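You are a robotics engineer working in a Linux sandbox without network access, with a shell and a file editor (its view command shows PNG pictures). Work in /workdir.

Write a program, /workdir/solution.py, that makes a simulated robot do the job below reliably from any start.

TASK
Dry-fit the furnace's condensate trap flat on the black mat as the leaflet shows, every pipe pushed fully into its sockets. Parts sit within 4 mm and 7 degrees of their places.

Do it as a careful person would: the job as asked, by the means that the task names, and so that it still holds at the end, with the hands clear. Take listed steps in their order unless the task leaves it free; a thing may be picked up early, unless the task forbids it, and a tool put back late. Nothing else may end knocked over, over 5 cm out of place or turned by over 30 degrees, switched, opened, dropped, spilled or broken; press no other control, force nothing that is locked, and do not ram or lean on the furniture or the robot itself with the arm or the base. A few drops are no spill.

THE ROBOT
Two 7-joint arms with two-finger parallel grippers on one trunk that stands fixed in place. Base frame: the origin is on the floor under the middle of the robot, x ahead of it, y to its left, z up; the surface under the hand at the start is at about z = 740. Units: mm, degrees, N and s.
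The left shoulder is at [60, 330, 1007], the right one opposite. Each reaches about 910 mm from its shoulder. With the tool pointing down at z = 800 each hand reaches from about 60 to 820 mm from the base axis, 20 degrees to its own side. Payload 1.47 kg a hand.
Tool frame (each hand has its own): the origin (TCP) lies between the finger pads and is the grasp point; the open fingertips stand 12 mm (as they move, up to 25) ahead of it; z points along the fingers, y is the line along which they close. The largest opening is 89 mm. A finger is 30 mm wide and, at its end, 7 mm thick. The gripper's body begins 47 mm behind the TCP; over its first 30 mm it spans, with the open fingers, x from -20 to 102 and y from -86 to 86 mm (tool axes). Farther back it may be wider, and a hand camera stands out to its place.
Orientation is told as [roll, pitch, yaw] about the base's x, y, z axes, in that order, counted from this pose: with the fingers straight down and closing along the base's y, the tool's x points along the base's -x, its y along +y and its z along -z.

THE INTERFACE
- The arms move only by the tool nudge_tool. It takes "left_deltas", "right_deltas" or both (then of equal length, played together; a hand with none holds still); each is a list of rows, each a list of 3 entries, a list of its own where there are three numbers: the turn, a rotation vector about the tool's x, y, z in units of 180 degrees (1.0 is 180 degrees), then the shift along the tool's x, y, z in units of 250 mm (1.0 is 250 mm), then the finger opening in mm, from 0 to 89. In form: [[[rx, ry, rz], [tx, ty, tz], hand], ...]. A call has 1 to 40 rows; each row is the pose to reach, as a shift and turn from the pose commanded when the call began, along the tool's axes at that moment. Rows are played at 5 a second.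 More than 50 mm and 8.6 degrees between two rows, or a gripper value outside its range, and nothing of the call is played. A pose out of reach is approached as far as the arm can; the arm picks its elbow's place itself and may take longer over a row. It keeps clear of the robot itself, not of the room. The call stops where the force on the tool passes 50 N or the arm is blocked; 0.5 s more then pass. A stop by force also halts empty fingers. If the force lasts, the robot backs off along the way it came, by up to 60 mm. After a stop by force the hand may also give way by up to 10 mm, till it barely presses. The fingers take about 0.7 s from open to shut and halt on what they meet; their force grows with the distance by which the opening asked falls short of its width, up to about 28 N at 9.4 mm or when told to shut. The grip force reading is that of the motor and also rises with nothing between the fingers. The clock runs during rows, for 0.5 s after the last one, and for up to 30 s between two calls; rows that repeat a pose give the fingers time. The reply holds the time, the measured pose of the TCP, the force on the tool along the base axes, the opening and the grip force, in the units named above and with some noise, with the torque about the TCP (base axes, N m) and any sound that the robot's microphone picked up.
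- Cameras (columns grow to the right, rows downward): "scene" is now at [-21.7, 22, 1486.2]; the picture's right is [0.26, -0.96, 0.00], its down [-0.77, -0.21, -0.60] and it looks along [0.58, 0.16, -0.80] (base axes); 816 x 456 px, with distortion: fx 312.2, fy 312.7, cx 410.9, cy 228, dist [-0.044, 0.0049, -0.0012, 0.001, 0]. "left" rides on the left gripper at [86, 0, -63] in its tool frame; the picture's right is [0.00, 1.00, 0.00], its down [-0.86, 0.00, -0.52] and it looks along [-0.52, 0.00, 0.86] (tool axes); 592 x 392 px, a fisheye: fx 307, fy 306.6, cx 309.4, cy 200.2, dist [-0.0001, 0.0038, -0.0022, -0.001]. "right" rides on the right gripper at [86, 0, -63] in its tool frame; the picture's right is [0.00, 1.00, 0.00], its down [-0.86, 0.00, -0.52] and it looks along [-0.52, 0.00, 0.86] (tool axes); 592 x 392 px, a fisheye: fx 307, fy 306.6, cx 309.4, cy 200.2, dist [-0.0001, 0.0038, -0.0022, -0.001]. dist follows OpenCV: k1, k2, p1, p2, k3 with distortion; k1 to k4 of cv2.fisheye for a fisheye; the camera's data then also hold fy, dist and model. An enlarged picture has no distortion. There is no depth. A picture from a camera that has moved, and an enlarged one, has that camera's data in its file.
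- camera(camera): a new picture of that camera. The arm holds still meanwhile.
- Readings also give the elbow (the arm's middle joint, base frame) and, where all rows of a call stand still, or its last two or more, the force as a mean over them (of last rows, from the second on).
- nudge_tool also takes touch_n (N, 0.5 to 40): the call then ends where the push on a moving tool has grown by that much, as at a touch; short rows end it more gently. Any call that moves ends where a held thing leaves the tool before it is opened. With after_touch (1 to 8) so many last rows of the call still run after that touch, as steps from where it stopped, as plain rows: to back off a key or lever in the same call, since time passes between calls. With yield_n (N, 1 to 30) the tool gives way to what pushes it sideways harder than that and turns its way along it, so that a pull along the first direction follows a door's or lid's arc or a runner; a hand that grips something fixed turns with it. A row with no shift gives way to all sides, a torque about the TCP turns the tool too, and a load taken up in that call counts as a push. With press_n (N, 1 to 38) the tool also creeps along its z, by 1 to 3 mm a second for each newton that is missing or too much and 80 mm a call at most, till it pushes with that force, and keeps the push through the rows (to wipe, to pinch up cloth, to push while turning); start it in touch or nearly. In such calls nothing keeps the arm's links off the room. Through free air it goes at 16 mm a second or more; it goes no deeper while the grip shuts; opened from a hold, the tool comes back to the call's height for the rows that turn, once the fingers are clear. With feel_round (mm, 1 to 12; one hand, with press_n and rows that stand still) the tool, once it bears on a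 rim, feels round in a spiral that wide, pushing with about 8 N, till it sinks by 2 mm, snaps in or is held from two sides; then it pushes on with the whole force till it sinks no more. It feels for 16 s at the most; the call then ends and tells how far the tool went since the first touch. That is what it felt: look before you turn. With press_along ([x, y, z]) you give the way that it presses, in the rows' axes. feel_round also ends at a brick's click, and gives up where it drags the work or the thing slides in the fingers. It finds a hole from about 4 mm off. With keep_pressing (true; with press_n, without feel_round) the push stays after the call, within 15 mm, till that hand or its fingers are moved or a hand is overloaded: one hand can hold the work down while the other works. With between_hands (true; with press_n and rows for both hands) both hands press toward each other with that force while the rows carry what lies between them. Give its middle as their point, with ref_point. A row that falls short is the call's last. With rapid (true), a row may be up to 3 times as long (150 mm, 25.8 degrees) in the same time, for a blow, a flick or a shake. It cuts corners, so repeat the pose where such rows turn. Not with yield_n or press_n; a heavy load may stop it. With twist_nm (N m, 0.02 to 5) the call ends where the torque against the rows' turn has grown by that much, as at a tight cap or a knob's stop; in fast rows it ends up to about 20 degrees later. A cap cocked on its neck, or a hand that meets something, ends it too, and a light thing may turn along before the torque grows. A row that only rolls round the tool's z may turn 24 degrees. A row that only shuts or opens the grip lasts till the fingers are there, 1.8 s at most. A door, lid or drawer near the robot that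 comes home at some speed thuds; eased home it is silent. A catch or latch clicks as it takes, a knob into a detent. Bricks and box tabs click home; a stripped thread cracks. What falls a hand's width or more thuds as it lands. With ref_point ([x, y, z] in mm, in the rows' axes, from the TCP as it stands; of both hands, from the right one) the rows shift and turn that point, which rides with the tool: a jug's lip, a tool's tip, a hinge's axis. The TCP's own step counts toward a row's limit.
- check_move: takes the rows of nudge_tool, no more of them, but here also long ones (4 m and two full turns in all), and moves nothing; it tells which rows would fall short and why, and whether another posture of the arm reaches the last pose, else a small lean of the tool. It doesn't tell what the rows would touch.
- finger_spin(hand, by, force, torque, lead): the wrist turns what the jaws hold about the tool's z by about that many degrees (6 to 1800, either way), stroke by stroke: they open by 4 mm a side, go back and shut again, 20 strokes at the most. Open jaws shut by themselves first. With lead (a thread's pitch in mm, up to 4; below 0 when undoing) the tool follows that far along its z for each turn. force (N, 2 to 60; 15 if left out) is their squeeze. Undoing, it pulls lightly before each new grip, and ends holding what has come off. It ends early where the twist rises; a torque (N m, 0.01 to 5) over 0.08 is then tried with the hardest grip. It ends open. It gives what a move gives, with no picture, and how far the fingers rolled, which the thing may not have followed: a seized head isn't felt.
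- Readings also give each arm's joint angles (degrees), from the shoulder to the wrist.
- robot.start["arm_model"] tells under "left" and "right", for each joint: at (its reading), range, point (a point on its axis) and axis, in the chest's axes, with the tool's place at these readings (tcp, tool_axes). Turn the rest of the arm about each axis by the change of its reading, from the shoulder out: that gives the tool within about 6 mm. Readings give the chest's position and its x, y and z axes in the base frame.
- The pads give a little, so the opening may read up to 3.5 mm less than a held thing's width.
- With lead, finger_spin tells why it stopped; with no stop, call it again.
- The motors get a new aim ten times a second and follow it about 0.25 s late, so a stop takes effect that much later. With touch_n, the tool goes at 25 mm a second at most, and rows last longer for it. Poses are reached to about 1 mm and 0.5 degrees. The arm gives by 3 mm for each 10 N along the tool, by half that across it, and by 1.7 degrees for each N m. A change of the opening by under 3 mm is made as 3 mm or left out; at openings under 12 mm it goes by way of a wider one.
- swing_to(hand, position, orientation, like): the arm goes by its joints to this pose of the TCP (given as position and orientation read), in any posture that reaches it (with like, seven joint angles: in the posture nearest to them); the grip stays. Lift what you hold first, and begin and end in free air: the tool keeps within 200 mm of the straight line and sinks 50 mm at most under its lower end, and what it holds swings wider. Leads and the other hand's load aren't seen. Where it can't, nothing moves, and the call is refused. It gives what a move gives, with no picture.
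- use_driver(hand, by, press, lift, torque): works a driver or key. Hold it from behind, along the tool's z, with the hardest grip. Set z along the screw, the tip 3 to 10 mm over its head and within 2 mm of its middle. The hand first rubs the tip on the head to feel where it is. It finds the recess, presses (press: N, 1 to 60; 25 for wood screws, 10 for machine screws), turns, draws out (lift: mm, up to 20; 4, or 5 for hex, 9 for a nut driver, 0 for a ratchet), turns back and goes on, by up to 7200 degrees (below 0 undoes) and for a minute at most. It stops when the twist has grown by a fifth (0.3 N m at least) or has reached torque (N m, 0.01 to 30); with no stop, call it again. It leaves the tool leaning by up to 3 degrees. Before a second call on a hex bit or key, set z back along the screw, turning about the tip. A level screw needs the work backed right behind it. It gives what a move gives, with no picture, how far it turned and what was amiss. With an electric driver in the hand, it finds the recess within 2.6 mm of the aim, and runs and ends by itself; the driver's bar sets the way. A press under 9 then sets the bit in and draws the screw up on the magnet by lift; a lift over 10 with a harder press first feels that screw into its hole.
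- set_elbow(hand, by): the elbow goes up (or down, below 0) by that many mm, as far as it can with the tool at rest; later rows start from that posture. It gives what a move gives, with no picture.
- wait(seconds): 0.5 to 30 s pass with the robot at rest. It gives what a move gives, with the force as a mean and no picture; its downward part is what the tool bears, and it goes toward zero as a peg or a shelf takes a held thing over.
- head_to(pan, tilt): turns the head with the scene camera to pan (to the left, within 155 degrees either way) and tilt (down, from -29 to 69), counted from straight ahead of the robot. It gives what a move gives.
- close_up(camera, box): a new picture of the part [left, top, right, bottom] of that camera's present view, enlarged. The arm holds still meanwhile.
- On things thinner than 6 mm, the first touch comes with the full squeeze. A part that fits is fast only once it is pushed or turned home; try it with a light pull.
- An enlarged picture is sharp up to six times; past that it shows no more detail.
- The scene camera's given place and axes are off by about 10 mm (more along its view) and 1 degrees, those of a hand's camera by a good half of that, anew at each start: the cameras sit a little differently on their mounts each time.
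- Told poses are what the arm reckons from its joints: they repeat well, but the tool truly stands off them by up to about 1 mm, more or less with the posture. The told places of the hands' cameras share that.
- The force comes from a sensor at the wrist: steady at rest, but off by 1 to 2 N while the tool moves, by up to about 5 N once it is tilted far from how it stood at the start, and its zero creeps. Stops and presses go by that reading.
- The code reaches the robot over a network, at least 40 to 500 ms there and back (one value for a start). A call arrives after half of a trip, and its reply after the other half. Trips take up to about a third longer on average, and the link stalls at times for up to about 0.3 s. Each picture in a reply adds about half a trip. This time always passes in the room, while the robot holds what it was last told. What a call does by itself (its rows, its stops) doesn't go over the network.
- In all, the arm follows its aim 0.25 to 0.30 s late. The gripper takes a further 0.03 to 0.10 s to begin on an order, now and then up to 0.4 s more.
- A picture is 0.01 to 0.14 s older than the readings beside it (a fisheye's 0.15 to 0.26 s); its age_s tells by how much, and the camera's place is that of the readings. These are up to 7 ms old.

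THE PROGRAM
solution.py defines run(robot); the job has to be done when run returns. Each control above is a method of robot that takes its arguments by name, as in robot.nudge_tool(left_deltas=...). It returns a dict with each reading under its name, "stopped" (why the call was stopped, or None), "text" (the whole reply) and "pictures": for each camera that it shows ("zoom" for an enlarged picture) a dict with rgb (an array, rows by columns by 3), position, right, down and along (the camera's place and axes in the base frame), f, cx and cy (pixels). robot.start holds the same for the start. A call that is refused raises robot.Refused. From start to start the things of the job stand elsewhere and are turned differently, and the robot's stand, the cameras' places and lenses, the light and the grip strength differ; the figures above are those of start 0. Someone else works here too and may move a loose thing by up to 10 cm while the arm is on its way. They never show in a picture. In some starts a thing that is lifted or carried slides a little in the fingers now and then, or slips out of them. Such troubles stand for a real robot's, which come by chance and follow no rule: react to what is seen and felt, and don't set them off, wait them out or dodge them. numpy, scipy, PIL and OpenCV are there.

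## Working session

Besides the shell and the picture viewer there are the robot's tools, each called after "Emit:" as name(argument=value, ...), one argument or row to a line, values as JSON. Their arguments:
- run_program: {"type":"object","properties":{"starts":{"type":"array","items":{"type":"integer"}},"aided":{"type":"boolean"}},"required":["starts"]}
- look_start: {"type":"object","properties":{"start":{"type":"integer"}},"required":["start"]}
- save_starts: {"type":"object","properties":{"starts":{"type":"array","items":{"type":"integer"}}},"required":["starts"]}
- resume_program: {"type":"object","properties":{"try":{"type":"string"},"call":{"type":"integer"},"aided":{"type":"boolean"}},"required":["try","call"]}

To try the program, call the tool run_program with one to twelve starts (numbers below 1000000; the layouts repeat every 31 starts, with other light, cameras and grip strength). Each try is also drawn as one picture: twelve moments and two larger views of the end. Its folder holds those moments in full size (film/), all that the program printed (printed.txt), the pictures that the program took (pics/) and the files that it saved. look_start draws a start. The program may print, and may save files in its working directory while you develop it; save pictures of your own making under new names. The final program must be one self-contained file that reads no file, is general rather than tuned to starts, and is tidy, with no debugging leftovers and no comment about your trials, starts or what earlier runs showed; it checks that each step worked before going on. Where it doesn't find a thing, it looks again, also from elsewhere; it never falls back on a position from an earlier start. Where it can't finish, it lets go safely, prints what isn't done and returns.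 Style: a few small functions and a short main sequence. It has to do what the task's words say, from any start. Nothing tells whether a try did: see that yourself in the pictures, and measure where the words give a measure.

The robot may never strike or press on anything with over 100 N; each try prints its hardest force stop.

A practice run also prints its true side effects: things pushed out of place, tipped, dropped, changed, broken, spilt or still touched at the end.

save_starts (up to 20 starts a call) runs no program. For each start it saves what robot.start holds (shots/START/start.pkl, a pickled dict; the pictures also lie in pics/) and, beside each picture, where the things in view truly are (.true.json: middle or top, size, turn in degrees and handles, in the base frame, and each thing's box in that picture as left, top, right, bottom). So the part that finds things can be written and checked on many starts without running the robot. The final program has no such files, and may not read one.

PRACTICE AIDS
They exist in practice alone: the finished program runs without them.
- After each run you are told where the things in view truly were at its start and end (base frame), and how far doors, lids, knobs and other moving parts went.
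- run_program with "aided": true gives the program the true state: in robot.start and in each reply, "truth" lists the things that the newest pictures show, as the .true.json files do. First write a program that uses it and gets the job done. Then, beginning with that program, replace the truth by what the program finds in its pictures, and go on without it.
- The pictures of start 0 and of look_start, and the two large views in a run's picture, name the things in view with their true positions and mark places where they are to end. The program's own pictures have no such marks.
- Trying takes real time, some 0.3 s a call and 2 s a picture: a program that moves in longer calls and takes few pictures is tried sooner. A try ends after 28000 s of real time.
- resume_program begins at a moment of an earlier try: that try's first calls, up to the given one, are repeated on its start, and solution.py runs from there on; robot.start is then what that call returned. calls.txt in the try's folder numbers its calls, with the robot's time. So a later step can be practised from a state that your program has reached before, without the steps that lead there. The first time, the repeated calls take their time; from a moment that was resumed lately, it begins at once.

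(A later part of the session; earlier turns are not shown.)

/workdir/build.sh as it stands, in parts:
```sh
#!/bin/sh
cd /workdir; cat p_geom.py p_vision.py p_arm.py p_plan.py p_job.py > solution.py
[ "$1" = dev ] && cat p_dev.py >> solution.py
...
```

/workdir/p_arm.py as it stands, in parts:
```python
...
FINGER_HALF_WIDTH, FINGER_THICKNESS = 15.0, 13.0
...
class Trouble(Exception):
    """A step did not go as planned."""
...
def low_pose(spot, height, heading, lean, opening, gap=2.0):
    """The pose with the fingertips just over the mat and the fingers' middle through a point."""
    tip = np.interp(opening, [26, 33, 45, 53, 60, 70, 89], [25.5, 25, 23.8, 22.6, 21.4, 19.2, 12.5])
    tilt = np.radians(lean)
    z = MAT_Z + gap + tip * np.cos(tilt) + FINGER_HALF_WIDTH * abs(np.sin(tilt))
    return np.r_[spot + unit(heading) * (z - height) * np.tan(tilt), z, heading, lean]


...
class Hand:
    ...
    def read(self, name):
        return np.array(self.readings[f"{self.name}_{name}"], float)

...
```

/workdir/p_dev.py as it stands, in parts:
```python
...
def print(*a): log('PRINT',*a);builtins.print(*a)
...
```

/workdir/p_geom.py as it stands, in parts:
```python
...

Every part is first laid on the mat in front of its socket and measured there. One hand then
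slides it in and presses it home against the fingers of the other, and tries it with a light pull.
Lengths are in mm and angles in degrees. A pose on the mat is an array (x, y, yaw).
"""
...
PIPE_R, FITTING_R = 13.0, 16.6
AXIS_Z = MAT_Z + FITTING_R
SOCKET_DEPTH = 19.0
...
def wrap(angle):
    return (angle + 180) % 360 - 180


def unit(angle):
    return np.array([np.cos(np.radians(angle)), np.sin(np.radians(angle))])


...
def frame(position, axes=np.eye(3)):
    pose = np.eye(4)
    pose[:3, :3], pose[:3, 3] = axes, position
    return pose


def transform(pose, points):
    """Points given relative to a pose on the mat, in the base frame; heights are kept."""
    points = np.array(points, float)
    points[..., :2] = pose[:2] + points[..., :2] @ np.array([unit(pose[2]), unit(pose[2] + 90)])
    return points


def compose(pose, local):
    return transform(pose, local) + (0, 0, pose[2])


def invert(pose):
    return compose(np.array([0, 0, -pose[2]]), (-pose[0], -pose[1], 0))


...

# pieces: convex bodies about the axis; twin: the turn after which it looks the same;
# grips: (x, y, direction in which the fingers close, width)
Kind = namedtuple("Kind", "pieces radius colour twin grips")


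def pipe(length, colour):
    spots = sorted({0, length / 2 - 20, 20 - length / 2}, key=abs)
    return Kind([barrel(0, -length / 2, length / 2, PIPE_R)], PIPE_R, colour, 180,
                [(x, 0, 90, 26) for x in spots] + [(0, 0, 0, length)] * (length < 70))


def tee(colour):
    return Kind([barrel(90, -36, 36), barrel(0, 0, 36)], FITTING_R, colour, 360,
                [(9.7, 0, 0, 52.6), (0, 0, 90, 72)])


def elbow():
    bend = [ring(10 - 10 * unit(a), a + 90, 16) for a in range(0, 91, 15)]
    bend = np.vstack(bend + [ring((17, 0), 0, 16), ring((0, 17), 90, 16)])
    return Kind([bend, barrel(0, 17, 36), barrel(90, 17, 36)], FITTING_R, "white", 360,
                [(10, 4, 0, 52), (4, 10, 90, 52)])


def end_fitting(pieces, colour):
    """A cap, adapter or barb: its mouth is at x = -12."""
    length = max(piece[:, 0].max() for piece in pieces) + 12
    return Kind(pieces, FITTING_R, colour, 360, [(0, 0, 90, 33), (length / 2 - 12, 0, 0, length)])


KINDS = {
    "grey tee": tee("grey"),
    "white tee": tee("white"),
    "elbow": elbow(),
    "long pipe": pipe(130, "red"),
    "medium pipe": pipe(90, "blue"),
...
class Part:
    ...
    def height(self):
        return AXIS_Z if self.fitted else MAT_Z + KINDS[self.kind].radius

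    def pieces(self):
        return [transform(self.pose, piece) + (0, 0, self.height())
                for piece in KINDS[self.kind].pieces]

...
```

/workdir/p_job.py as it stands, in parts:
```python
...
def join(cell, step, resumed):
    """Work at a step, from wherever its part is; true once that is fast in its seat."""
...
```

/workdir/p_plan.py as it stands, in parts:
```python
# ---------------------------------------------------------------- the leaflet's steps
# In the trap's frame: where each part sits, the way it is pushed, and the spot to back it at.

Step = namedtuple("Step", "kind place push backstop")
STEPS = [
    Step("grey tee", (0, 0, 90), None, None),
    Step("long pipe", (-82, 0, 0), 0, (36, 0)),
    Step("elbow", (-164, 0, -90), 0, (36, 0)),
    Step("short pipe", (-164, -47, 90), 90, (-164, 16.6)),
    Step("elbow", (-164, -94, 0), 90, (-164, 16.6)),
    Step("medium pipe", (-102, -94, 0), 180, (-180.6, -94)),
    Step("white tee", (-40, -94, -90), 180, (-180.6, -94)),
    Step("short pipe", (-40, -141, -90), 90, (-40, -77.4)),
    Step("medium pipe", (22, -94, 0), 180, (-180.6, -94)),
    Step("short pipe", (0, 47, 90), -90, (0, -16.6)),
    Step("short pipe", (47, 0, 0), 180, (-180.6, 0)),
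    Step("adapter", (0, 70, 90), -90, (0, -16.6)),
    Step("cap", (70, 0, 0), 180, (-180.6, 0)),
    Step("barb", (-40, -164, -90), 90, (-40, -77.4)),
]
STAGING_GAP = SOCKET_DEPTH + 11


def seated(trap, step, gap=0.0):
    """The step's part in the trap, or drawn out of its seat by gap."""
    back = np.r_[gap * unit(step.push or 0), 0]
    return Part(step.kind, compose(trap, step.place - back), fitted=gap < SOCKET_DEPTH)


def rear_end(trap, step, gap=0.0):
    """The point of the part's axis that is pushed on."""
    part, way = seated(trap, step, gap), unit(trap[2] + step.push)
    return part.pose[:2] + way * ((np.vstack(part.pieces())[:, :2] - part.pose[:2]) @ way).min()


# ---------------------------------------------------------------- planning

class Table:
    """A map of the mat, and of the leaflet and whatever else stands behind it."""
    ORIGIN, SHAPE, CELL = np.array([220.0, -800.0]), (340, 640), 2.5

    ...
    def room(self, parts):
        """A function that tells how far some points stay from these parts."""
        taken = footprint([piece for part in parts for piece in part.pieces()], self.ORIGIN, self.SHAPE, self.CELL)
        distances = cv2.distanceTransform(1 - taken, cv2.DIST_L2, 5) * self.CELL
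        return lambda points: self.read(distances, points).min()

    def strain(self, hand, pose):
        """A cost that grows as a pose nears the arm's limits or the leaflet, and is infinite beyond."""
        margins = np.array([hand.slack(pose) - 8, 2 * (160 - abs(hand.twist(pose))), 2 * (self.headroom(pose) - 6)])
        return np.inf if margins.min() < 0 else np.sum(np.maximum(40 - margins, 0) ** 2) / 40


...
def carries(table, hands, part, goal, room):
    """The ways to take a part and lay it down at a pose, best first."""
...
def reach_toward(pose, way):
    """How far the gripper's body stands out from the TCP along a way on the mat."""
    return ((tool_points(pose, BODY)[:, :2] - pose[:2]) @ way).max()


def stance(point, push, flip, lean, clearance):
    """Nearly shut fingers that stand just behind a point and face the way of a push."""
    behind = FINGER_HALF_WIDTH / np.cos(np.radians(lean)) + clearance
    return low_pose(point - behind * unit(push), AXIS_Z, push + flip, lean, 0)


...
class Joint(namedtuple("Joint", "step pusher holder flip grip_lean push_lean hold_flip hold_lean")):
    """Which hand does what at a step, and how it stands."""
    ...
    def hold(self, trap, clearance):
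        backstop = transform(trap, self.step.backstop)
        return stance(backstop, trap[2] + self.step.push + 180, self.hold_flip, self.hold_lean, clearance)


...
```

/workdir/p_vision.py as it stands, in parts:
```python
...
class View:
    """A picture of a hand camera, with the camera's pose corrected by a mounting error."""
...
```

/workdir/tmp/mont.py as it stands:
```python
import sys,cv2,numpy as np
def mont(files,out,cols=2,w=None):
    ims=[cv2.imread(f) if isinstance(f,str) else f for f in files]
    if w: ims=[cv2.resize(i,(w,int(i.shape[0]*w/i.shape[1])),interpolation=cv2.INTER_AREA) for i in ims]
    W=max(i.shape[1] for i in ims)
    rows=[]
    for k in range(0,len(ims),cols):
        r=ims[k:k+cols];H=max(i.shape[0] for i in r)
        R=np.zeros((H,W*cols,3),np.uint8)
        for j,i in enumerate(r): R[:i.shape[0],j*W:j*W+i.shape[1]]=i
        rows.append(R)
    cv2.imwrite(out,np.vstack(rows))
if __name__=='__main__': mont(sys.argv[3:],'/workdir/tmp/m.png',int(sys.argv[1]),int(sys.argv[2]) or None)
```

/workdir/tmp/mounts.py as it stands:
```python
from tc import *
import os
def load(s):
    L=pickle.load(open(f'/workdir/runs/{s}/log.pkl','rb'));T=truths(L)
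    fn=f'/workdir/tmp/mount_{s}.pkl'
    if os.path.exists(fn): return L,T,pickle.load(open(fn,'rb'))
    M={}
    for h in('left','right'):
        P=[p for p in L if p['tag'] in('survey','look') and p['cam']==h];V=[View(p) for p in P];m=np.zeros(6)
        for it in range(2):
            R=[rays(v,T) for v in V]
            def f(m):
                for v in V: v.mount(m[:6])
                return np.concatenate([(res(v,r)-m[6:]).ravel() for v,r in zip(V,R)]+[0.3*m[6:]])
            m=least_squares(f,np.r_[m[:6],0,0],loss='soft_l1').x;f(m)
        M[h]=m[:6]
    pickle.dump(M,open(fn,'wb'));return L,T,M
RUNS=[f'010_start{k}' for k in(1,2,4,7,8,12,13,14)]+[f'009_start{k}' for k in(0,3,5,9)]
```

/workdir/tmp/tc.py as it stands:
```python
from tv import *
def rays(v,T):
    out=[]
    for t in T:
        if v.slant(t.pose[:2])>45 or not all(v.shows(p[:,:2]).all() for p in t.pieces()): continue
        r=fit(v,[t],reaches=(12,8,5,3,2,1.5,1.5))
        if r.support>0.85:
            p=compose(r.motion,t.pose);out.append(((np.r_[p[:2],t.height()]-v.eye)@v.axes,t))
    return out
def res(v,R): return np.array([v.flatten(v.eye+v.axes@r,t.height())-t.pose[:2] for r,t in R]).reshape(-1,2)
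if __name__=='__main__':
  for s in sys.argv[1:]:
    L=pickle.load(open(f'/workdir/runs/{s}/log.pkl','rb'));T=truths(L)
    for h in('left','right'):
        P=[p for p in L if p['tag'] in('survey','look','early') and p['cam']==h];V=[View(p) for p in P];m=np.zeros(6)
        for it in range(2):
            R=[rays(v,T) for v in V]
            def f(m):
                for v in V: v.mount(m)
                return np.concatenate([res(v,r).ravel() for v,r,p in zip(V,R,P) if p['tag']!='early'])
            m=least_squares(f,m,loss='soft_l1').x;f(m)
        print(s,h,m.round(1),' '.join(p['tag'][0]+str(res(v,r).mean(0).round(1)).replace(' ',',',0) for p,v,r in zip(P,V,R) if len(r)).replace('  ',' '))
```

```bash
cd /workdir; grep -v "stops so far" runs/018_start2/log.txt | cut -c1-230; cut -c1-200 runs/018_start2/trace.txt | tail -25
```

```text
[0 t0] s l [380.2  47.7 772.9] [  0.1 -15.1 -90.1] F[-1.3 -2.7 -1.3] o26.0 | r [380.  -76.8 769.7] [ -0.1 -14.8  90.2] F[1.6 3.7 0.4] o32.8
[1 t0] start grey tee [380.3 -39.    0. ] z758.0 t0 ; long pipe [380.  44.  90.] z756.0 t92
[4 t148] released grey tee [380.3 -41.    0. ] z757.0 t0 ; long pipe [380.  43.  90.] z755.0 t92
[7 t152] ready grey tee [380.3 -41.    0. ] z757.0 t0 ; long pipe [380.  43.  90.] z755.0 t92
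[16 t165]    PULL force 0.1 opened 7.2
[25 t178] end grey tee [380.3 -41.    0. ] z757.0 t0 ; long pipe [380.  43.  90.] z755.0 t92
[25 t178] END
1 camera
2 146.4 l 2 [380.5, 47.9, 772.9] [0.1, -15.1, -90.1] F [-0.1, 0.2, -0.2] M [-0.04, -0.03, -0.01] o 40.0 0.0 | [379.9, -78.1, 769.4] [-0.1, -14.8, 90.3] [0.4, 0.9, -0.8] q [24, 11, 15, 145, 30, 17, 101
3 147.9 r 2 [380.0, -78.1, 769.5] [-0.1, -14.8, 90.3] F [0.3, 0.9, 0.0] M [-0.14, 0.05, 0.02] o 46.8 0.0 | [380.5, 48.0, 772.9] [0.1, -15.1, -90.1] [-0.1, 0.0, -0.2] q [18, 9, 19, 148, 32, 17, 96]
4 camera
5 150.3 l 6 [379.9, 134.2, 766.9] [0.2, -0.1, -90.0] F [-0.3, 0.0, 0.2] M [0.01, -0.06, 0.0] o 40.0 0.1 | [380.0, -78.1, 769.4] [-0.1, -14.8, 90.3] [0.3, 0.8, -0.2] q [29, 6, 2, 149, -1, 24, 122]
6 151.6 r 2 [379.6, -102.1, 767.7] [-0.1, 0.0, 89.7] F [-0.2, 0.6, 0.0] M [-0.08, -0.01, -0.01] o 46.8 0.2 | [380.4, 133.9, 767.3] [0.2, -0.1, -90.0] [-0.1, 0.0, -0.1] q [28, 9, 7, 145, -2, 26, 128]
7 camera
8 153.3 l 2 [380.4, 134.0, 767.3] [0.2, -0.1, -89.9] F [-0.1, 0.1, -0.2] M [-0.02, -0.03, -0.01] o 40.0 0.1 | [379.9, -102.3, 767.5] [0.0, 0.0, 89.7] [-0.1, 0.2, -0.2] q [29, 6, 2, 149, -1, 24, 122]
9 154.6 r 2 [380.0, -102.3, 767.5] [0.0, 0.0, 89.7] F [-0.1, 0.3, -0.2] M [-0.04, 0.0, 0.0] o 46.8 0.0 | [380.4, 134.0, 767.3] [0.2, -0.1, -89.9] [-0.1, 0.1, -0.2] q [28, 9, 7, 145, -2, 26, 128]
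10 156.3 l 4 [380.1, 75.2, 767.3] [-0.3, 0.0, -90.0] F [-0.3, 0.0, -0.1] M [0.0, -0.04, 0.0] o 40.0 0.1 | [380.0, -102.4, 767.5] [0.0, 0.0, 89.7] [0.0, 0.2, -0.1] q [34, 11, 5, 142, -2, 27, 130]
11 157.8 r 3 [380.4, -74.8, 768.0] [0.0, 0.0, 90.1] F [0.0, 0.4, -0.1] M [-0.05, -0.01, 0.0] o 46.8 0.0 | [380.1, 75.4, 767.4] [-0.3, 0.0, -89.9] [-0.2, 0.3, 0.1] q [31, 11, 8, 142, -3, 27, 131]
12 159.3 l 2 [380.1, 75.4, 767.4] [-0.3, 0.0, -89.9] F [-0.1, 0.0, 0.0] M [0.02, -0.04, -0.01] o 26.0 27.8 | [380.4, -75.0, 768.1] [0.0, 0.0, 90.1] [0.0, 0.2, 0.0] q [34, 11, 5, 142, -2, 27, 130]
13 161.0 r 2 [380.4, -75.0, 768.1] [0.0, 0.0, 90.1] F [0.0, 0.1, -0.1] M [-0.02, 0.0, -0.01] o 32.8 27.8 | [380.0, 75.5, 767.4] [-0.3, 0.0, -89.9] [-0.5, 0.0, -0.1] q [30, 11, 8, 142, -3, 27, 131]
14 162.4 l 3 [380.2, 77.5, 767.3] [-0.3, 0.0, -89.9] F [0.0, 0.1, 0.2] M [-0.02, -0.03, -0.01] o 26.0 28.0 | [380.4, -75.0, 768.1] [0.0, 0.0, 90.1] [0.3, 0.2, -0.1] q [33, 11, 4, 142, -2, 27, 129]
15 163.9 l 3 [380.6, 80.2, 767.2] [-0.3, 0.0, -90.0] F [-0.3, -0.1, 0.2] M [0.02, 0.0, -0.01] o 26.0 28.0 | [380.5, -75.0, 768.1] [0.0, 0.0, 90.1] [0.2, 0.1, -0.1] q [33, 11, 4, 142, -1, 27, 129]
16 165.4 l 3 [380.5, 82.7, 767.3] [-0.3, 0.0, -90.0] F [-0.5, -0.1, 0.1] M [0.03, -0.01, -0.04] o 26.0 28.3 | [380.5, -75.0, 768.1] [0.0, 0.0, 90.1] [0.4, 0.1, 0.2] q [33, 11, 4, 142, -1, 27, 129]
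17 167.0 l 4 [380.4, 75.2, 767.3] [-0.3, 0.0, -90.0] F [-0.5, 0.1, 0.0] M [-0.03, -0.03, -0.02] o 26.0 27.8 | [380.5, -75.0, 768.1] [0.0, 0.0, 90.1] [0.1, 0.0, 0.2] q [34, 11, 5, 142, -2, 27, 130]
18 168.5 l 2 [380.4, 75.3, 767.3] [-0.3, 0.0, -90.0] F [-0.2, 0.3, 0.0] M [-0.03, -0.03, 0.0] o 39.6 0.1 | [380.4, -75.0, 768.1] [0.0, 0.0, 90.1] [0.1, 0.0, 0.3] q [34, 11, 5, 142, -2, 27, 130]
19 169.9 r 2 [380.3, -75.0, 767.3] [0.0, 0.0, 90.1] F [0.0, 0.4, -0.2] M [-0.06, 0.01, 0.0] o 46.8 0.0 | [380.4, 75.3, 767.3] [-0.3, 0.0, -90.0] [-0.2, 0.3, 0.0] q [31, 11, 8, 142, -3, 27, 131]
20 171.6 l 4 [380.0, 134.3, 767.9] [0.2, -0.1, -90.1] F [-0.1, -0.1, 0.1] M [0.02, -0.02, -0.01] o 39.6 0.0 | [380.3, -74.9, 767.3] [0.0, 0.0, 90.1] [0.2, 0.4, -0.2] q [29, 6, 2, 149, -1, 25, 122]
21 173.1 r 3 [379.6, -101.4, 768.0] [-0.1, 0.0, 89.7] F [0.2, 0.2, 0.0] M [-0.02, 0.03, 0.0] o 46.8 0.1 | [380.0, 134.0, 767.8] [0.2, -0.1, -90.1] [0.0, -0.2, 0.0] q [28, 9, 7, 145, -2, 26, 128]
22 174.5 l 2 [380.0, 134.0, 767.8] [0.2, -0.1, -90.1] F [-0.2, -0.1, 0.0] M [0.01, -0.04, 0.0] o 13.6 0.0 | [379.5, -101.7, 767.8] [-0.1, 0.0, 89.7] [0.1, 0.1, 0.1] q [29, 6, 2, 149, -1, 25, 122]
23 176.2 r 2 [379.5, -101.7, 767.8] [-0.1, 0.0, 89.7] F [-0.1, 0.2, 0.0] M [-0.02, 0.0, 0.0] o 14.0 0.1 | [380.0, 134.0, 767.8] [0.2, -0.1, -90.1] [-0.1, -0.1, 0.1] q [28, 9, 7, 145, -2, 26, 128]
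24 177.6 l 3 [380.7, 133.7, 767.2] [-0.3, 0.0, -90.1] F [0.0, 0.0, 0.0] M [0.01, 0.0, 0.0] o 13.6 0.0 | [379.5, -101.7, 767.8] [-0.1, 0.0, 89.7] [0.1, 0.1, 0.0] q [29, 7, 2, 148, 0, 25, 122]
25 camera
```

Emit:
resume_program(
  try="006_start2",
  call=86,
  aided=true,
)

```text
start 2: the program ran to its end; ended at 156 s after 28 calls; force stops 0; side effects: none; picture: runs/019_start2/film.png
truly, at the start (base frame, mm): grey trap tee middle [514.0, -33.0, 757.0], turned -14.0 degrees; long drain pipe middle [459.0, 397.0, 753.0], turned -84.0 degrees; trap elbow middle [474.0, -154.0, 757.0], turned -118.0 degrees; short drain pipe middle [608.0, 244.0, 753.0], turned -105.0 degrees; trap elbow middle [606.0, -473.0, 757.0], turned 42.0 degrees; medium drain pipe middle [442.0, 347.0, 753.0], turned -87.0 degrees; white trap tee middle [606.0, -161.0, 757.0], turned -180.0 degrees; medium drain pipe middle [510.0, 154.0, 753.0], turned -104.0 degrees; short drain pipe middle [503.0, 238.0, 753.0], turned -99.0 degrees; hose barb middle [583.0, -387.0, 757.0], turned -56.0 degrees; short drain pipe middle [670.0, 354.0, 753.0], turned -98.0 degrees; cleanout cap middle [589.0, -308.0, 757.0], turned -104.0 degrees; short drain pipe middle [749.0, 222.0, 753.0], turned 7.0 degrees; threaded adapter middle [516.0, -255.0, 757.0], turned -94.0 degrees
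truly, at the end (base frame, mm): grey trap tee middle [389.0, -41.0, 757.0], turned 1.0 degrees; long drain pipe middle [379.0, 42.0, 755.0], turned 0.0 degrees; trap elbow middle [474.0, -154.0, 757.0], turned -118.0 degrees; short drain pipe middle [608.0, 244.0, 753.0], turned -105.0 degrees; trap elbow middle [606.0, -473.0, 757.0], turned 42.0 degrees; medium drain pipe middle [442.0, 347.0, 753.0], turned -87.0 degrees; white trap tee middle [606.0, -161.0, 757.0], turned -180.0 degrees; medium drain pipe middle [510.0, 154.0, 753.0], turned -104.0 degrees; short drain pipe middle [503.0, 238.0, 753.0], turned -99.0 degrees; hose barb middle [583.0, -387.0, 757.0], turned -56.0 degrees; short drain pipe middle [670.0, 354.0, 753.0], turned -98.0 degrees; cleanout cap middle [589.0, -308.0, 757.0], turned -104.0 degrees; short drain pipe middle [749.0, 222.0, 753.0], turned 7.0 degrees; threaded adapter middle [516.0, -255.0, 757.0], turned -94.0 degrees
```

```bash
cd /workdir; grep -v "stops so far" runs/019_start2/log.txt | cut -c1-230
```

```text
[0 t0] s l [379.8  33.4 772.8] [ -0.1 -14.7 -89.9] F[-1.6  2.  -3.2] o26.0 | r [380.  -78.8 770.7] [ -0.1 -14.7  89.8] F[ 1.5 -1.5  2. ] o32.8
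[1 t0] start grey tee [380.3 -41.    0. ] z759.0 t1 ; long pipe [380.  41.  90.] z758.0 t91
[4 t121] released grey tee [379.3 -41.    0. ] z757.0 t0 ; long pipe [379.  41.  91.] z755.0 t92
[7 t125] ready grey tee [379.3 -41.    0. ] z757.0 t0 ; long pipe [379.  41.  91.] z755.0 t92
[16 t138]    PULL force 1.0 opened 7.4
[28 t155] end grey tee [379.3 -41.2   1. ] z757.0 t0 ; long pipe [379.  42.  90.] z755.0 t92
[28 t155] END
```

View /workdir/runs/015_start4/film.png

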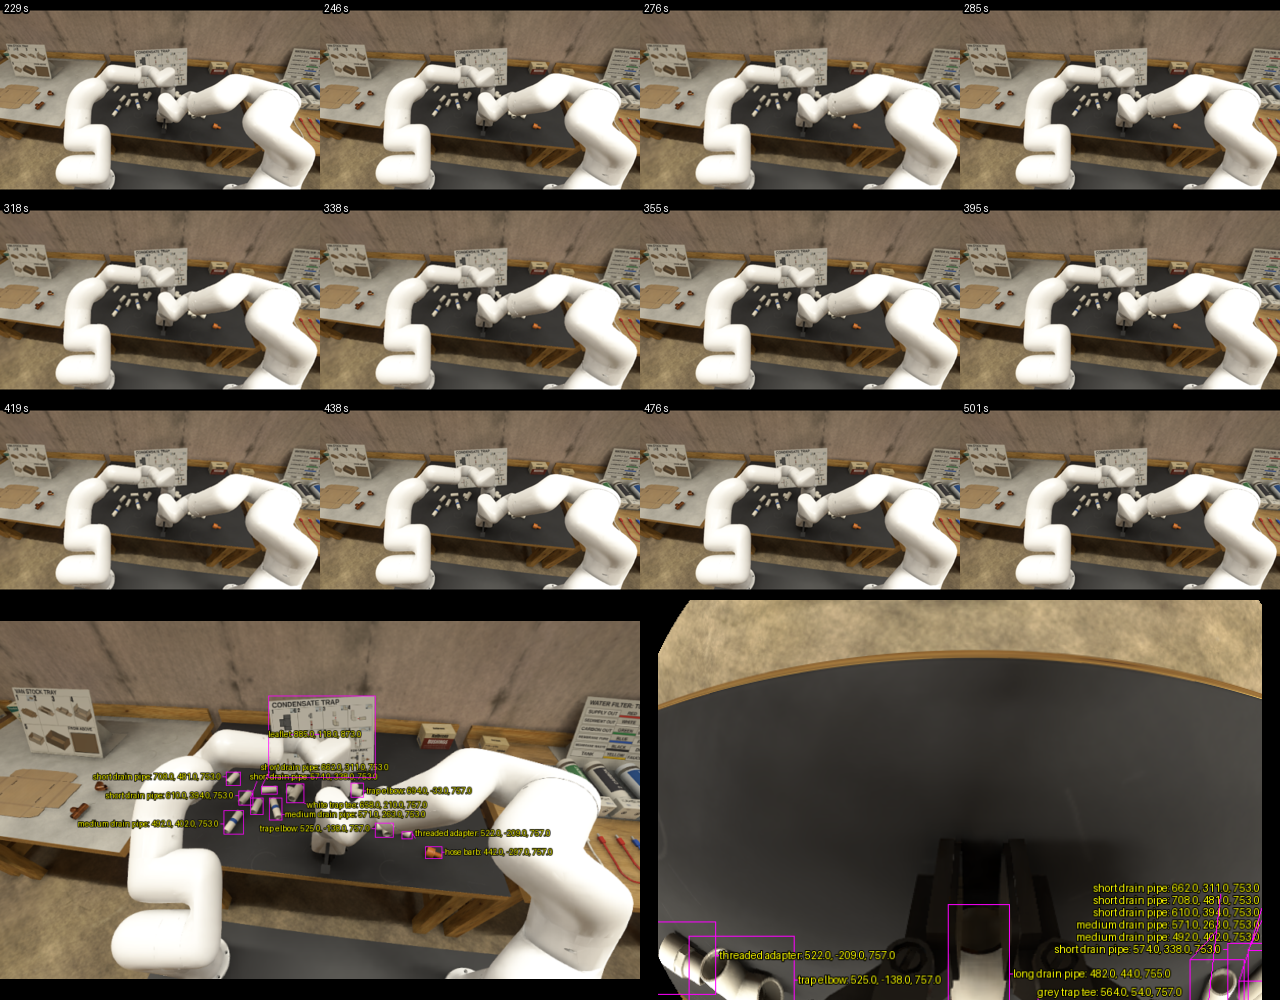

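```bash
cd /workdir
mkdir -p old; cp p_*.py old/; cat tmp/mock.py; cat tmp/tp.py
```

```text
"""offline mock: python3 mock.py SEED [trouble probability]; logs in tmp/mock/SEED"""
import sys,os,pickle,numpy as np,cv2
seed=int(sys.argv[1]);PT=float(sys.argv[2]) if len(sys.argv)>2 else 0
os.makedirs(f'/workdir/tmp/mock/{seed}',exist_ok=True);os.chdir(f'/workdir/tmp/mock/{seed}')
exec(compile(open('/workdir/solution.py').read(),'/workdir/solution.py','exec'))
rng=np.random.default_rng(seed)
COL={'white':(225,225,220),'grey':(130,130,130),'orange':(220,120,60),'red':(225,225,220),'blue':(225,225,220)}
class Mock:
    class Refused(Exception): pass
    def __init__(s):
        s.edge=rng.uniform(280,430);s.foot=np.array([s.edge+rng.uniform(345,480),rng.uniform(-100,260),rng.uniform(-20,20)])
        s.parts=[];s.t=0
        for st in STEPS:
            for _ in range(9999):
                y=rng.uniform(130,560) if 'pipe' in st.kind else rng.uniform(-475,250)
                far=230 if st.kind in('long pipe','medium pipe') else 420
                p=Part(st.kind,np.array([s.edge+rng.uniform(55,far),y,rng.uniform(-180,180)]));P=np.vstack(p.pieces())
                if P[:,0].min()>s.edge+12 and s.leaf(P).min()>25 and min(np.hypot(p.pose[0]-60,p.pose[1]-330*k) for k in(1,-1))<805 and all(s.dist(p,o)>22 for o in s.parts): break
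            s.parts.append(p);p.group=[p]
        s.H={h:dict(p=np.array([400.,300*k,1000]),R=tool_axes([0,0,0,0,0]),o=89.,held=None,F=np.zeros(3),m=np.r_[rng.normal(0,4,2),rng.normal(0,6),rng.normal(0,.4,3)]) for h,k in(('left',1),('right',-1))}
        s.start=s.reply()
    def dense(s,p):
        out=[]
        for q in p.pieces():
            c=cv2.convexHull(q[:,:2].astype(np.float32))[:,0];c=np.vstack([c,c[:1]]);e=np.r_[0,np.cumsum(np.linalg.norm(np.diff(c,axis=0),axis=1))];a=np.arange(0,e[-1],1.)
            out.append(np.c_[np.interp(a,e,c[:,0]),np.interp(a,e,c[:,1])])
        return np.vstack(out)
    def dist(s,a,b):
        if np.linalg.norm(a.pose[:2]-b.pose[:2])>200: return 99
        return np.linalg.norm(s.dense(a)[::3,None]-s.dense(b)[::3],axis=2).min() if not overlap(a,b) else 0
    def leaf(s,P):
        q=transform(invert(s.foot),P);d=-q[:,0]+0.5*(P[:,2]-740);return np.where(P[:,2]>1010,99,np.maximum(d,np.abs(q[:,1])-210))
    def reply(s,stopped=None):
        r={'time_s':round(s.t,1),'stopped':stopped,'text':stopped or ''}
        for h,H in s.H.items():
            r.update({h+'_position':H['p'].round(1).tolist(),h+'_orientation':Rotation.from_matrix(H['R']@DOWN).as_euler('xyz',degrees=True).round(1).tolist(),h+'_wrist_force':H['F'].round(1).tolist(),h+'_moment':[0,0,0],h+'_opening':round(H['o'],1),h+'_gripper_force':28 if H['held'] else 0,h+'_joint angles':[0]})
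        return r
    def swing_to(s,hand,position,orientation,like=None):
        s.H[hand].update(p=np.array(position,float),R=turn('xyz',orientation)@DOWN);s.t+=3;return s.reply()
    def wait(s,seconds): s.t+=seconds;return s.reply()
    def flat(s,H): return np.r_[H['p'][:2],bearing(H['R'][:,1])+90]
    def shove(s,p,D):
        for q in p.group: q.pose=compose(D,q.pose)
    def nudge_tool(s,touch_n=None,**k):
        h=list(k)[0].split('_')[0];rows=k[h+'_deltas'];H=s.H[h];O=s.H['left' if h=='right' else 'right'];p0,R0=H['p'].copy(),H['R'].copy();assert 1<=len(rows)<=40;s.t+=0.7
        for r,t,o in rows:
            assert 0<=o<=89;R=R0@Rotation.from_rotvec(np.array(r)*np.pi).as_matrix();p=p0+R0@np.array(t)*250
            assert np.linalg.norm(p-H['p'])<50.5 and Rotation.from_matrix(H['R'].T@R).magnitude()<np.radians(8.7),'row too long'
            a=s.flat(H);s.t+=0.2 if not touch_n else max(.2,np.linalg.norm(p-H['p'])/25);z0=H['p'][2];H['p'],H['R']=p,R;b=s.flat(H)
            B=p+BODY@R.T;hand=Hand(None,s.reply(),h);ps=hand.pose()
            if s.leaf(B).min()<0: log('MOCK leaflet hit',h,ps)
            if hand.slack(ps)<0 or abs(hand.twist(ps))>165: log('MOCK out of reach',h,ps)
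            if np.linalg.norm(B[:,None]-(O['p']+BODY@O['R'].T),axis=2).min()<6 or np.linalg.norm(p-O['p'])<75: log('MOCK hands close',h,ps)
            if H['held'] and o<H['o']:
                s.shove(H['held'],compose(b,invert(a)))
                if p[2]>800 and rng.random()<PT/25:
                    q=H['held'];q.pose=q.pose+np.r_[rng.normal(0,15,2),rng.normal(0,20)];H['held']=None;H['o']=o;s.free(q);log('MOCK slip out',q.kind);return s.reply('the held thing left the tool')
                continue
            if H['held']: s.free(H['held'],False)
            H['held']=None;low=p[2]<790
            if z0>850>=p[2] and rng.random()<PT/2:
                q=min(s.parts,key=lambda q:np.linalg.norm(q.pose[:2]-p[:2]))
                if len(q.group)==1 and all(s.dist(q,u)>1 for u in s.parts if u is not q): q.pose=q.pose+np.r_[rng.uniform(30,100)*unit(rng.uniform(0,360)),rng.normal(0,20)];s.free(q);log('MOCK moved',q.kind)
            spot=p[:2]-R[:2,2]*(p[2]-755)/R[2,2];loc=invert(np.r_[spot,b[2]])
            for q in sorted(s.parts,key=lambda q:np.linalg.norm(q.pose[:2]-spot)) if low else ():
                P=transform(loc,s.dense(q));P=P[np.abs(P[:,0])<14]
                if not len(P): continue
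                lo,hi=P[:,1].min(),P[:,1].max()
                if touch_n and z0>=790 and ((np.abs(P[:,1])>H['o']/2)&(np.abs(P[:,1])<H['o']/2+7)).any():
                    H['p'][2]=797;log('MOCK landed on',q.kind);return s.reply('touch')
                if o<hi-lo and -H['o']/2-1<lo and hi<H['o']/2+1 and hi-lo>15 and o<H['o']:
                    H['held']=q;H['o']=hi-lo-1;s.shove(q,np.r_[-(lo+hi)/2*unit(b[2]+90),0]);break
            if not H['held']: H['o']=o
            H['F']=np.zeros(3)
            if low and O['p'][2]<790 and H['o']<21 and O['o']<21:
                w=(O['p']-p)[:2];w=unit(round(bearing(w)/90)*90)
                line=[q for q in s.parts if abs((q.pose[:2]-p[:2])@[-w[1],w[0]])<12 and 0<(q.pose[:2]-p[:2])@w<(O['p']-p)[:2]@w]
                if len(line)>1:
                    d=np.vstack([s.dense(q) for q in line])@w;pen=d.max()-d.min()+30-(O['p']-p)[:2]@w
                    H['F']=-np.r_[w,0]*max(pen,0)*2
                    if pen*2>34 and rng.random()>PT:
                        G=list({id(u):u for q in line for u in q.group}.values())
                        new=[u for u in G if u not in s.parts[0].group];st=STEPS[len(G)-1]
                        if new:
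                            want=seated(compose(s.parts[0].pose,invert(np.array(STEPS[0].place,float))),st);tw=KINDS[st.kind].twin
                            if len(new)>1 or new[0].kind!=st.kind or np.linalg.norm(new[0].pose[:2]-want.pose[:2])>9 or abs((new[0].pose[2]-want.pose[2]+tw/2)%tw-tw/2)>8: log('MOCK bad latch',new[0].pose,want.pose);continue
                            new[0].pose=want.pose
                        for u in G: u.group=G
                    push=p[:2]@w+15-d.min();s.lim=max(pen,0)
                    if push>0 and pen<=0:
                        for u in {id(u):u for q in line for u in q.group}.values(): u.pose=u.pose+np.r_[push*w,0]
        return s.reply()
    def free(s,q,fix=True):
        for _ in range(200 if fix else 0):
            P=np.vstack(q.pieces())
            if P[:,0].min()>s.edge+8 and s.leaf(P).min()>15 and all(s.dist(q,u)>1 for u in s.parts if u is not q): return
            q.pose=q.pose+np.r_[rng.normal(0,8,2)+0.03*(np.array([s.edge+200,0])-q.pose[:2]),0]
    def camera(s,camera):
        H=s.H[camera];R=H['R'];s.t+=.4
        pic=dict(position=H['p']+R@CAMERA,right=R@[0,1,0],down=R@[-.857,0,-.515],along=R@[-.515,0,.857],f=307,fy=306.6,cx=309.4,cy=200.2,dist=[0,0,0,0],rgb=np.zeros((392,592,3),np.uint8))
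        v=View(pic,H['m']);im=np.full((392*2,592*2,3),(150,130,100),np.uint8)
        def poly(P,col):
            c,r=v.pixels(v.flatten(P,740),740);cv2.fillPoly(im,[np.round((np.c_[c,r]*2+.5)*16).astype(np.int32)],col,cv2.LINE_AA,4)
        def loop(C): return np.vstack([np.linspace(a,b,60) for a,b in zip(C,np.roll(C,-1,0))])
        poly(loop(np.array([(s.edge,-600,740),(1100,-600,740),(1100,720,740),(s.edge,720,740)],float)),(55,55,56))
        top=min(265,v.eye[2]-740-30);poly(loop(transform(s.foot,[(0,-210,740),(0,210,740),(top/2,210,740+top),(top/2,-210,740+top)])),(200,200,200))
        T=[]
        for q in sorted(s.parts,key=lambda q:-v.slant(q.pose[:2])):
            k=KINDS[q.kind];q.fitted=len(q.group)>1
            if v.slant(q.pose[:2])>65: continue
            for P,col in [(P,COL[k.colour]) for P in q.pieces()]+([(transform(q.pose,barrel(0,-7,7,13))+(0,0,q.height()),{'red':(200,85,78),'blue':(80,110,190)}[k.colour])] if k.colour in('red','blue') else []):
                c=hull(v,P)[0];c=loop(c)[::12];poly(np.c_[c,np.full(len(c),AXIS_Z)],col)
            T.append(q)
        pic['rgb']=np.clip(cv2.resize(im,(592,392),interpolation=cv2.INTER_AREA)+rng.normal(0,2,(392,592,3)),0,255).astype(np.uint8);s.view=v
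        return {'pictures':{camera:pic},'truth':T,'text':''}
robot=Mock()
def _tpart(q): p=q.at(q.pose);p.raw={'centre':[0,0,0],'tilt':0};return p
def faces_open_end(view,cap):
    t=[q for q in robot.parts if q.kind=='cap'][0];return (view.eye[:2]-t.pose[:2])@unit(t.pose[2])<0
run(robot)
G=robot.parts[0];trap=compose(G.pose,invert(np.array(STEPS[0].place,float)));E=[]
for st in STEPS:
    w=seated(trap,st);q=min((q for q in robot.parts if q.kind==st.kind),key=lambda q:np.linalg.norm(q.pose[:2]-w.pose[:2]));tw=KINDS[q.kind].twin
    E.append(np.linalg.norm(q.pose[:2]-w.pose[:2])<12 and abs((q.pose[2]-w.pose[2]+tw/2)%tw-tw/2)<7)
L=open('log.txt').read()
builtins.print('MOCK',seed,'OK' if all(E) and len(G.group)==14 else 'FAIL',len(G.group),'t%.0f'%robot.t,'edge %.0f'%robot.edge,robot.foot,{k:L.count(k) for k in('leaflet hit','out of reach','hands close','landed','slip out','moved','TROUBLE','SEARCH',' carry') if k in L})
from mounts import *
from mont import mont
exec(open('/workdir/p_arm.py').read()+open('/workdir/p_plan.py').read())
H=[Hand(None,{},n) for n in('left','right')];ims=[]
for s in sys.argv[1:]:
    L,T,M=load(s);V=[View(p,M[p['cam']]) for p in L if p['tag']=='survey'];tb=Table(V)
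    ims.append(np.dstack([np.clip(tb.from_edge*3,0,255),np.clip(tb.from_wall*2+128,0,255),footprint([q for t in T for q in t.pieces()],tb.ORIGIN,tb.SHAPE,tb.CELL)*255])[::-1,::-1].astype(np.uint8))
    trap=np.array([max(tb.near_edge+200,520),45,0]);out=[];t0=time.time()
    for st in STEPS[1:]:
        try: j=plan_joint(tb,H,trap,st);out.append(f'{j.pusher.name[0]}{j.flip}/{j.grip_lean}/{j.push_lean} h{j.hold_flip}/{j.hold_lean}')
        except Trouble: out.append('NONE')
    print(s,tb.near_edge,'%.0fs'%(time.time()-t0),' | '.join(out))
    print('   no pick:',[t.kind for t in T if not carries(tb,H,t,t.pose,tb.room([o for o in T if o is not t]))])
mont(ims,'m.png',3,440)
```

```bash
cd /workdir; python3 - <<'E'
s=open('p_plan.py').read()
a=s.index("# ---------------------------------------------------------------- planning")
head='''# ---------------------------------------------------------------- the leaflet's steps
# In the trap's frame: where each part sits, the number of the step whose part takes it, the way it
# is pushed, and the spot at the far end of that straight run where the other hand backs it.

Step = namedtuple("Step", "kind place host push backstop")
STEPS = [
    Step("grey tee", (0, 0, 90), None, 0, (36, 0)),
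    Step("long pipe", (-82, 0, 0), 0, 0, (36, 0)),
    Step("elbow", (-164, 0, -90), 1, 0, (36, 0)),
    Step("short pipe", (-164, -47, 90), 2, 90, (-164, 16)),
    Step("elbow", (-164, -94, 0), 3, 90, (-164, 16)),
    Step("medium pipe", (-102, -94, 0), 4, 180, (-180, -94)),
    Step("white tee", (-40, -94, -90), 5, 180, (-180, -94)),
    Step("short pipe", (-40, -141, -90), 6, 90, (-40, -77.4)),
    Step("medium pipe", (22, -94, 0), 6, 180, (-180, -94)),
    Step("short pipe", (0, 47, 90), 0, -90, (0, -16.6)),
    Step("short pipe", (47, 0, 0), 0, 180, (-180, 0)),
    Step("adapter", (0, 70, 90), 9, -90, (0, -16.6)),
    Step("cap", (70, 0, 0), 10, 180, (-180, 0)),
    Step("barb", (-40, -164, -90), 7, 90, (-40, -77.4)),
]
RUN_ENDS = [STEPS[number] for number in (4, 8, 11, 12, 13)]
TRAP_MIDDLE = (-50, -48)
STAGING_GAP = SOCKET_DEPTH + 11


def seated(trap, step, gap=0.0):
    """The step's part in the trap, or drawn out of its seat by gap."""
    back = np.r_[gap * unit(step.push), 0]
    return Part(step.kind, compose(trap, step.place - back), fitted=gap < SOCKET_DEPTH)


def host_of(step):
    return None if step.host is None else STEPS[step.host]


def droops(step):
    """Whether the step's fitting goes on a pipe so long that its free end has sunk to the mat."""
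    return host_of(step).kind in ("long pipe", "medium pipe")


def facing(part, step, push):
    """The pose of a step's part, turned to face a way that is given in the trap's frame."""
    return part.pose + (0, 0, push - step.place[2])


def ends(step):
    """How far the step's part reaches behind and ahead of its origin, along the push."""
    along = np.vstack(seated(np.zeros(3), step).pieces())[:, :2] @ unit(step.push)
    return np.array([along.min(), along.max()]) - step.place[:2] @ unit(step.push)


def on_line(trap, step, along, aside=0.0):
    """A point relative to the step's seat, along the push and to the left of it."""
    return transform(facing(seated(trap, step), step, step.push), (along, aside))


def offset(trap, step, part):
    """How far a part lies out of its seat, to the left of it, and turned from it."""
    along, aside, spin = compose(invert(facing(seated(trap, step), step, step.push)), facing(part, step, step.push))
    return np.array([-along, aside, wrap(spin)])


'''
b=s.index("def stance(")
tail='''class Joint(namedtuple("Joint", "step pusher holder flip lean hold_flip hold_lean lift_lean")):
    """Which hand does what at a step, and how it stands."""

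    def grip(self, part):
        """The pusher's pose across the part's axis."""
        line, kind = facing(part, self.step, self.step.push), KINDS[part.kind]
        return low_pose(transform(line, (kind.handle, 0)), part.height(), line[2] + self.flip, self.lean,
                        2 * kind.radius)

    def backing(self, trap, clearance=0.0):
        """The holder's pose with the sides of its fingers at the backstop."""
        push = trap[2] + self.step.push
        behind = FINGER_HALF_WIDTH / np.cos(np.radians(self.hold_lean)) + clearance
        return low_pose(transform(trap, self.step.backstop) + behind * unit(push), AXIS_Z,
                        push + self.hold_flip, self.hold_lean, 0)

    def lifting(self, pipe, level=False):
        """The holder's grip on a drooping pipe, near its socket: as it lies, or with the pipe tipped level."""
        line, length = facing(pipe, host_of(self.step), self.step.push), np.ptp(ends(host_of(self.step)))
        arm, slope = SOCKET_DEPTH + 21, (FITTING_R - PIPE_R) / length
        pose = low_pose(transform(line, (length / 2 - arm, 0)), AXIS_Z, line[2], self.lift_lean, 2 * PIPE_R)
        return pose + level * np.array([0, 0, arm * slope, 0, np.degrees(slope)])


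def plan_joint(table, hands, trap, step):
    """The roles and postures that keep the hands farthest from each other and from their limits."""
    way = unit(trap[2] + step.push)

    def meeting(joint, grip, hold):
        apart = (hold[:2] - grip[:2]) @ way - reach_toward(grip, way) - reach_toward(hold, -way)
        if apart < 12 or (grip[1] - hold[1]) * joint.pusher.side < -60:
            return np.inf
        return table.strain(joint.holder, hold) + 1.5 * max(45 - apart, 0)

    def cost(joint):
        total = meeting(joint, joint.grip(seated(trap, step)), joint.backing(trap))
        if droops(step):
            total += meeting(joint, joint.grip(seated(trap, step, 8)), joint.lifting(seated(trap, host_of(step))))
        total += table.strain(joint.pusher, joint.grip(seated(trap, step, STAGING_GAP)))
        return total + abs(joint.lean) + 2 * abs(joint.hold_lean) + joint.lift_lean

    postures = list(product((180, 0), (0, 8, -8, 16), (0, 180), (0, 9, -9), (0, 9, 18) if droops(step) else (0,)))
    best = min((Joint(step, *pair, *posture) for pair in (hands, hands[::-1]) for posture in postures), key=cost)
    if np.isinf(cost(best)):
        raise Trouble("the hands cannot both get at the joint")
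    return best


'''
open('p_plan.py','w').write(head+s[a:b]+tail)

g=open('p_geom.py').read()
g=g.replace('''# pieces: convex bodies about the axis; twin: the turn after which it looks the same;
# grips: (x, y, direction in which the fingers close, width)
Kind = namedtuple("Kind", "pieces radius colour twin grips")''','''# pieces: convex bodies about the axis; twin: the turn after which it looks the same;
# grips, for carrying: (x, y, direction in which the fingers close, width);
# handle: how far ahead of its origin the part is gripped while it is pushed home
Kind = namedtuple("Kind", "pieces radius colour twin grips handle")''')
g=g.replace("[(0, 0, 0, length)] * (length < 70))","[(0, 0, 0, length)] * (length < 70), -12)")
g=g.replace("[(9.7, 0, 0, 52.6), (0, 0, 90, 72)])","[(9.7, 0, 0, 52.6), (0, 0, 90, 72)], -36)")
g=g.replace("[(10, 4, 0, 52), (4, 10, 90, 52)])","[(10, 4, 0, 52), (4, 10, 90, 52)], 36)")
g=g.replace("(length / 2 - 12, 0, 0, length)])","(length / 2 - 12, 0, 0, length)], 0)")
g=g.replace('''Every part is first laid on the mat in front of its socket and measured there. One hand then
slides it in and presses it home against the fingers of the other, and tries it with a light pull.
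''','''Every part is first laid on the mat in front of its socket and measured there. One hand then
slides it in to the stop while the other backs the trap, and a picture tells whether it sits.
''')
open('p_geom.py','w').write(g)
E
cat > tmp/tp.py <<'E'
from mounts import *
exec(open('/workdir/p_arm.py').read()+open('/workdir/p_plan.py').read())
H=[Hand(None,{},n) for n in('left','right')]
for s in sys.argv[1:]:
    L,T,M=load(s);V=[View(p,M[p['cam']]) for p in L if p['tag']=='survey'];tb=Table(V)
    trap=np.array([max(tb.near_edge+220,520),45,0]);out=[];t0=time.time()
    for i,st in enumerate(STEPS):
        if i==0: continue
        try: j=plan_joint(tb,H,trap,st);o=f'{j.pusher.name[0]}{j.flip}/{j.lean} h{j.hold_flip}/{j.hold_lean}/{j.lift_lean}'
        except Trouble: o='NONE'
        p=seated(trap,st,STAGING_GAP)
        out.append(o+('' if carries(tb,H,p,p.pose,tb.room([seated(trap,q) for q in STEPS[:i]])) else ' NOCARRY'))
    print(s,tb.near_edge,'%.0fs'%(time.time()-t0),' | '.join(out))
E
cd tmp; head -20 mounts.py; OMP_NUM_THREADS=1 python3 tp.py 1 2 4 7 8 12 13 14
```

```text
from tc import *
import os
def load(s):
    L=pickle.load(open(f'/workdir/runs/{s}/log.pkl','rb'));T=truths(L)
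    fn=f'/workdir/tmp/mount_{s}.pkl'
    if os.path.exists(fn): return L,T,pickle.load(open(fn,'rb'))
    M={}
    for h in('left','right'):
        P=[p for p in L if p['tag'] in('survey','look') and p['cam']==h];V=[View(p) for p in P];m=np.zeros(6)
        for it in range(2):
            R=[rays(v,T) for v in V]
            def f(m):
                for v in V: v.mount(m[:6])
                return np.concatenate([(res(v,r)-m[6:]).ravel() for v,r in zip(V,R)]+[0.3*m[6:]])
            m=least_squares(f,np.r_[m[:6],0,0],loss='soft_l1').x;f(m)
        M[h]=m[:6]
    pickle.dump(M,open(fn,'wb'));return L,T,M
RUNS=[f'010_start{k}' for k in(1,2,4,7,8,12,13,14)]+[f'009_start{k}' for k in(0,3,5,9)]Traceback (most recent call last):
  File "/workdir/tmp/tp.py", line 5, in <module>
    L,T,M=load(s);V=[View(p,M[p['cam']]) for p in L if p['tag']=='survey'];tb=Table(V)
          ~~~~^^^
  File "/workdir/tmp/mounts.py", line 4, in load
    L=pickle.load(open(f'/workdir/runs/{s}/log.pkl','rb'));T=truths(L)
                  ~~~~^^^^^^^^^^^^^^^^^^^^^^^^^^^^^^^^^^^
FileNotFoundError: [Errno 2] No such file or directory: '/workdir/runs/1/log.pkl'
```

```bash
cd /workdir/tmp; OMP_NUM_THREADS=1 python3 tp.py 010_start{1,2,4,7,8,12,13,14}
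```

```text
010_start1 315.0 1s r180/8 h0/0/0 | l180/16 h180/0/18 | r180/16 h0/9/0 | r180/16 h0/9/0 | l180/16 h0/9/0 | r180/8 h0/0/18 | r180/16 h0/9/0 | l0/0 h0/0/0 | l180/16 h0/9/0 | r0/0 h0/0/0 | l180/16 h0/9/0 | r0/0 h0/0/0 | r180/16 h0/9/0
010_start2 327.5 1s r180/8 h0/0/0 | l180/16 h0/0/18 | r180/16 h0/9/0 | r180/16 h0/9/0 | l180/16 h0/9/0 | r180/16 h0/0/9 | r180/16 h0/9/0 | l180/0 h0/0/0 | l180/16 h0/9/0 | l180/0 h0/0/0 | l180/16 h0/9/0 | l180/0 h0/0/0 | r180/16 h0/9/0
010_start4 330.0 1s r180/8 h0/0/0 | l180/16 h0/0/18 | r180/16 h0/9/0 | r180/16 h0/9/0 | l180/16 h0/9/0 | r180/16 h0/0/9 | r180/16 h0/9/0 | l180/0 h0/0/0 | l180/16 h0/9/0 | l180/0 h0/0/0 | l180/16 h0/9/0 | l180/0 h0/0/0 | r180/16 h0/9/0
010_start7 310.0 1s r180/8 h0/0/0 | l180/16 h0/0/18 | r180/16 h0/9/0 | r180/16 h0/9/0 | l180/16 h0/9/0 | r180/16 h0/0/9 | r180/16 h0/9/0 | l180/0 h0/0/0 | l180/16 h0/9/0 | l180/0 h0/0/0 | l180/16 h0/9/0 | l180/0 h0/0/0 | r180/16 h0/9/0
010_start8 327.5 1s r180/8 h0/0/0 | l180/16 h0/0/18 | r180/16 h0/9/0 | r180/16 h0/9/0 | l180/16 h0/9/0 | r180/16 h0/0/9 | r180/16 h0/9/0 | l180/0 h0/0/0 | l180/16 h0/9/0 | l180/0 h0/0/0 | l180/16 h0/9/0 | l180/0 h0/0/0 | r180/16 h0/9/0
010_start12 425.0 1s r180/8 h0/0/0 | r180/16 h0/0/18 | r180/16 h0/9/0 | r180/16 h0/9/0 | r180/16 h0/9/0 | r180/0 h0/0/18 | r180/16 h0/9/0 | r180/-8 h0/0/0 | l180/16 h0/9/0 | l180/-8 h0/0/0 | l180/16 h0/9/0 | l180/-8 h0/0/0 | r180/16 h0/9/0
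010_start13 327.5 1s r180/8 h0/0/0 | l180/16 h0/0/18 | r180/16 h0/9/0 | r180/16 h0/9/0 | l180/16 h0/9/0 | r180/16 h0/0/9 | r180/16 h0/9/0 | l180/0 h0/0/0 | l180/16 h0/9/0 | l180/0 h0/0/0 | l180/16 h0/9/0 | l180/0 h0/0/0 | r180/16 h0/9/0
010_start14 280.0 1s l180/8 h0/0/0 | l180/16 h0/0/18 | r180/16 h0/9/0 | r180/16 h0/9/0 | l180/16 h0/9/0 | r180/16 h0/0/9 | r180/16 h0/9/0 | l180/0 h0/0/0 | l180/16 h0/9/0 | l180/0 h0/0/0 | l180/16 h0/9/0 | l180/0 h0/0/0 | r180/16 h0/9/0
```

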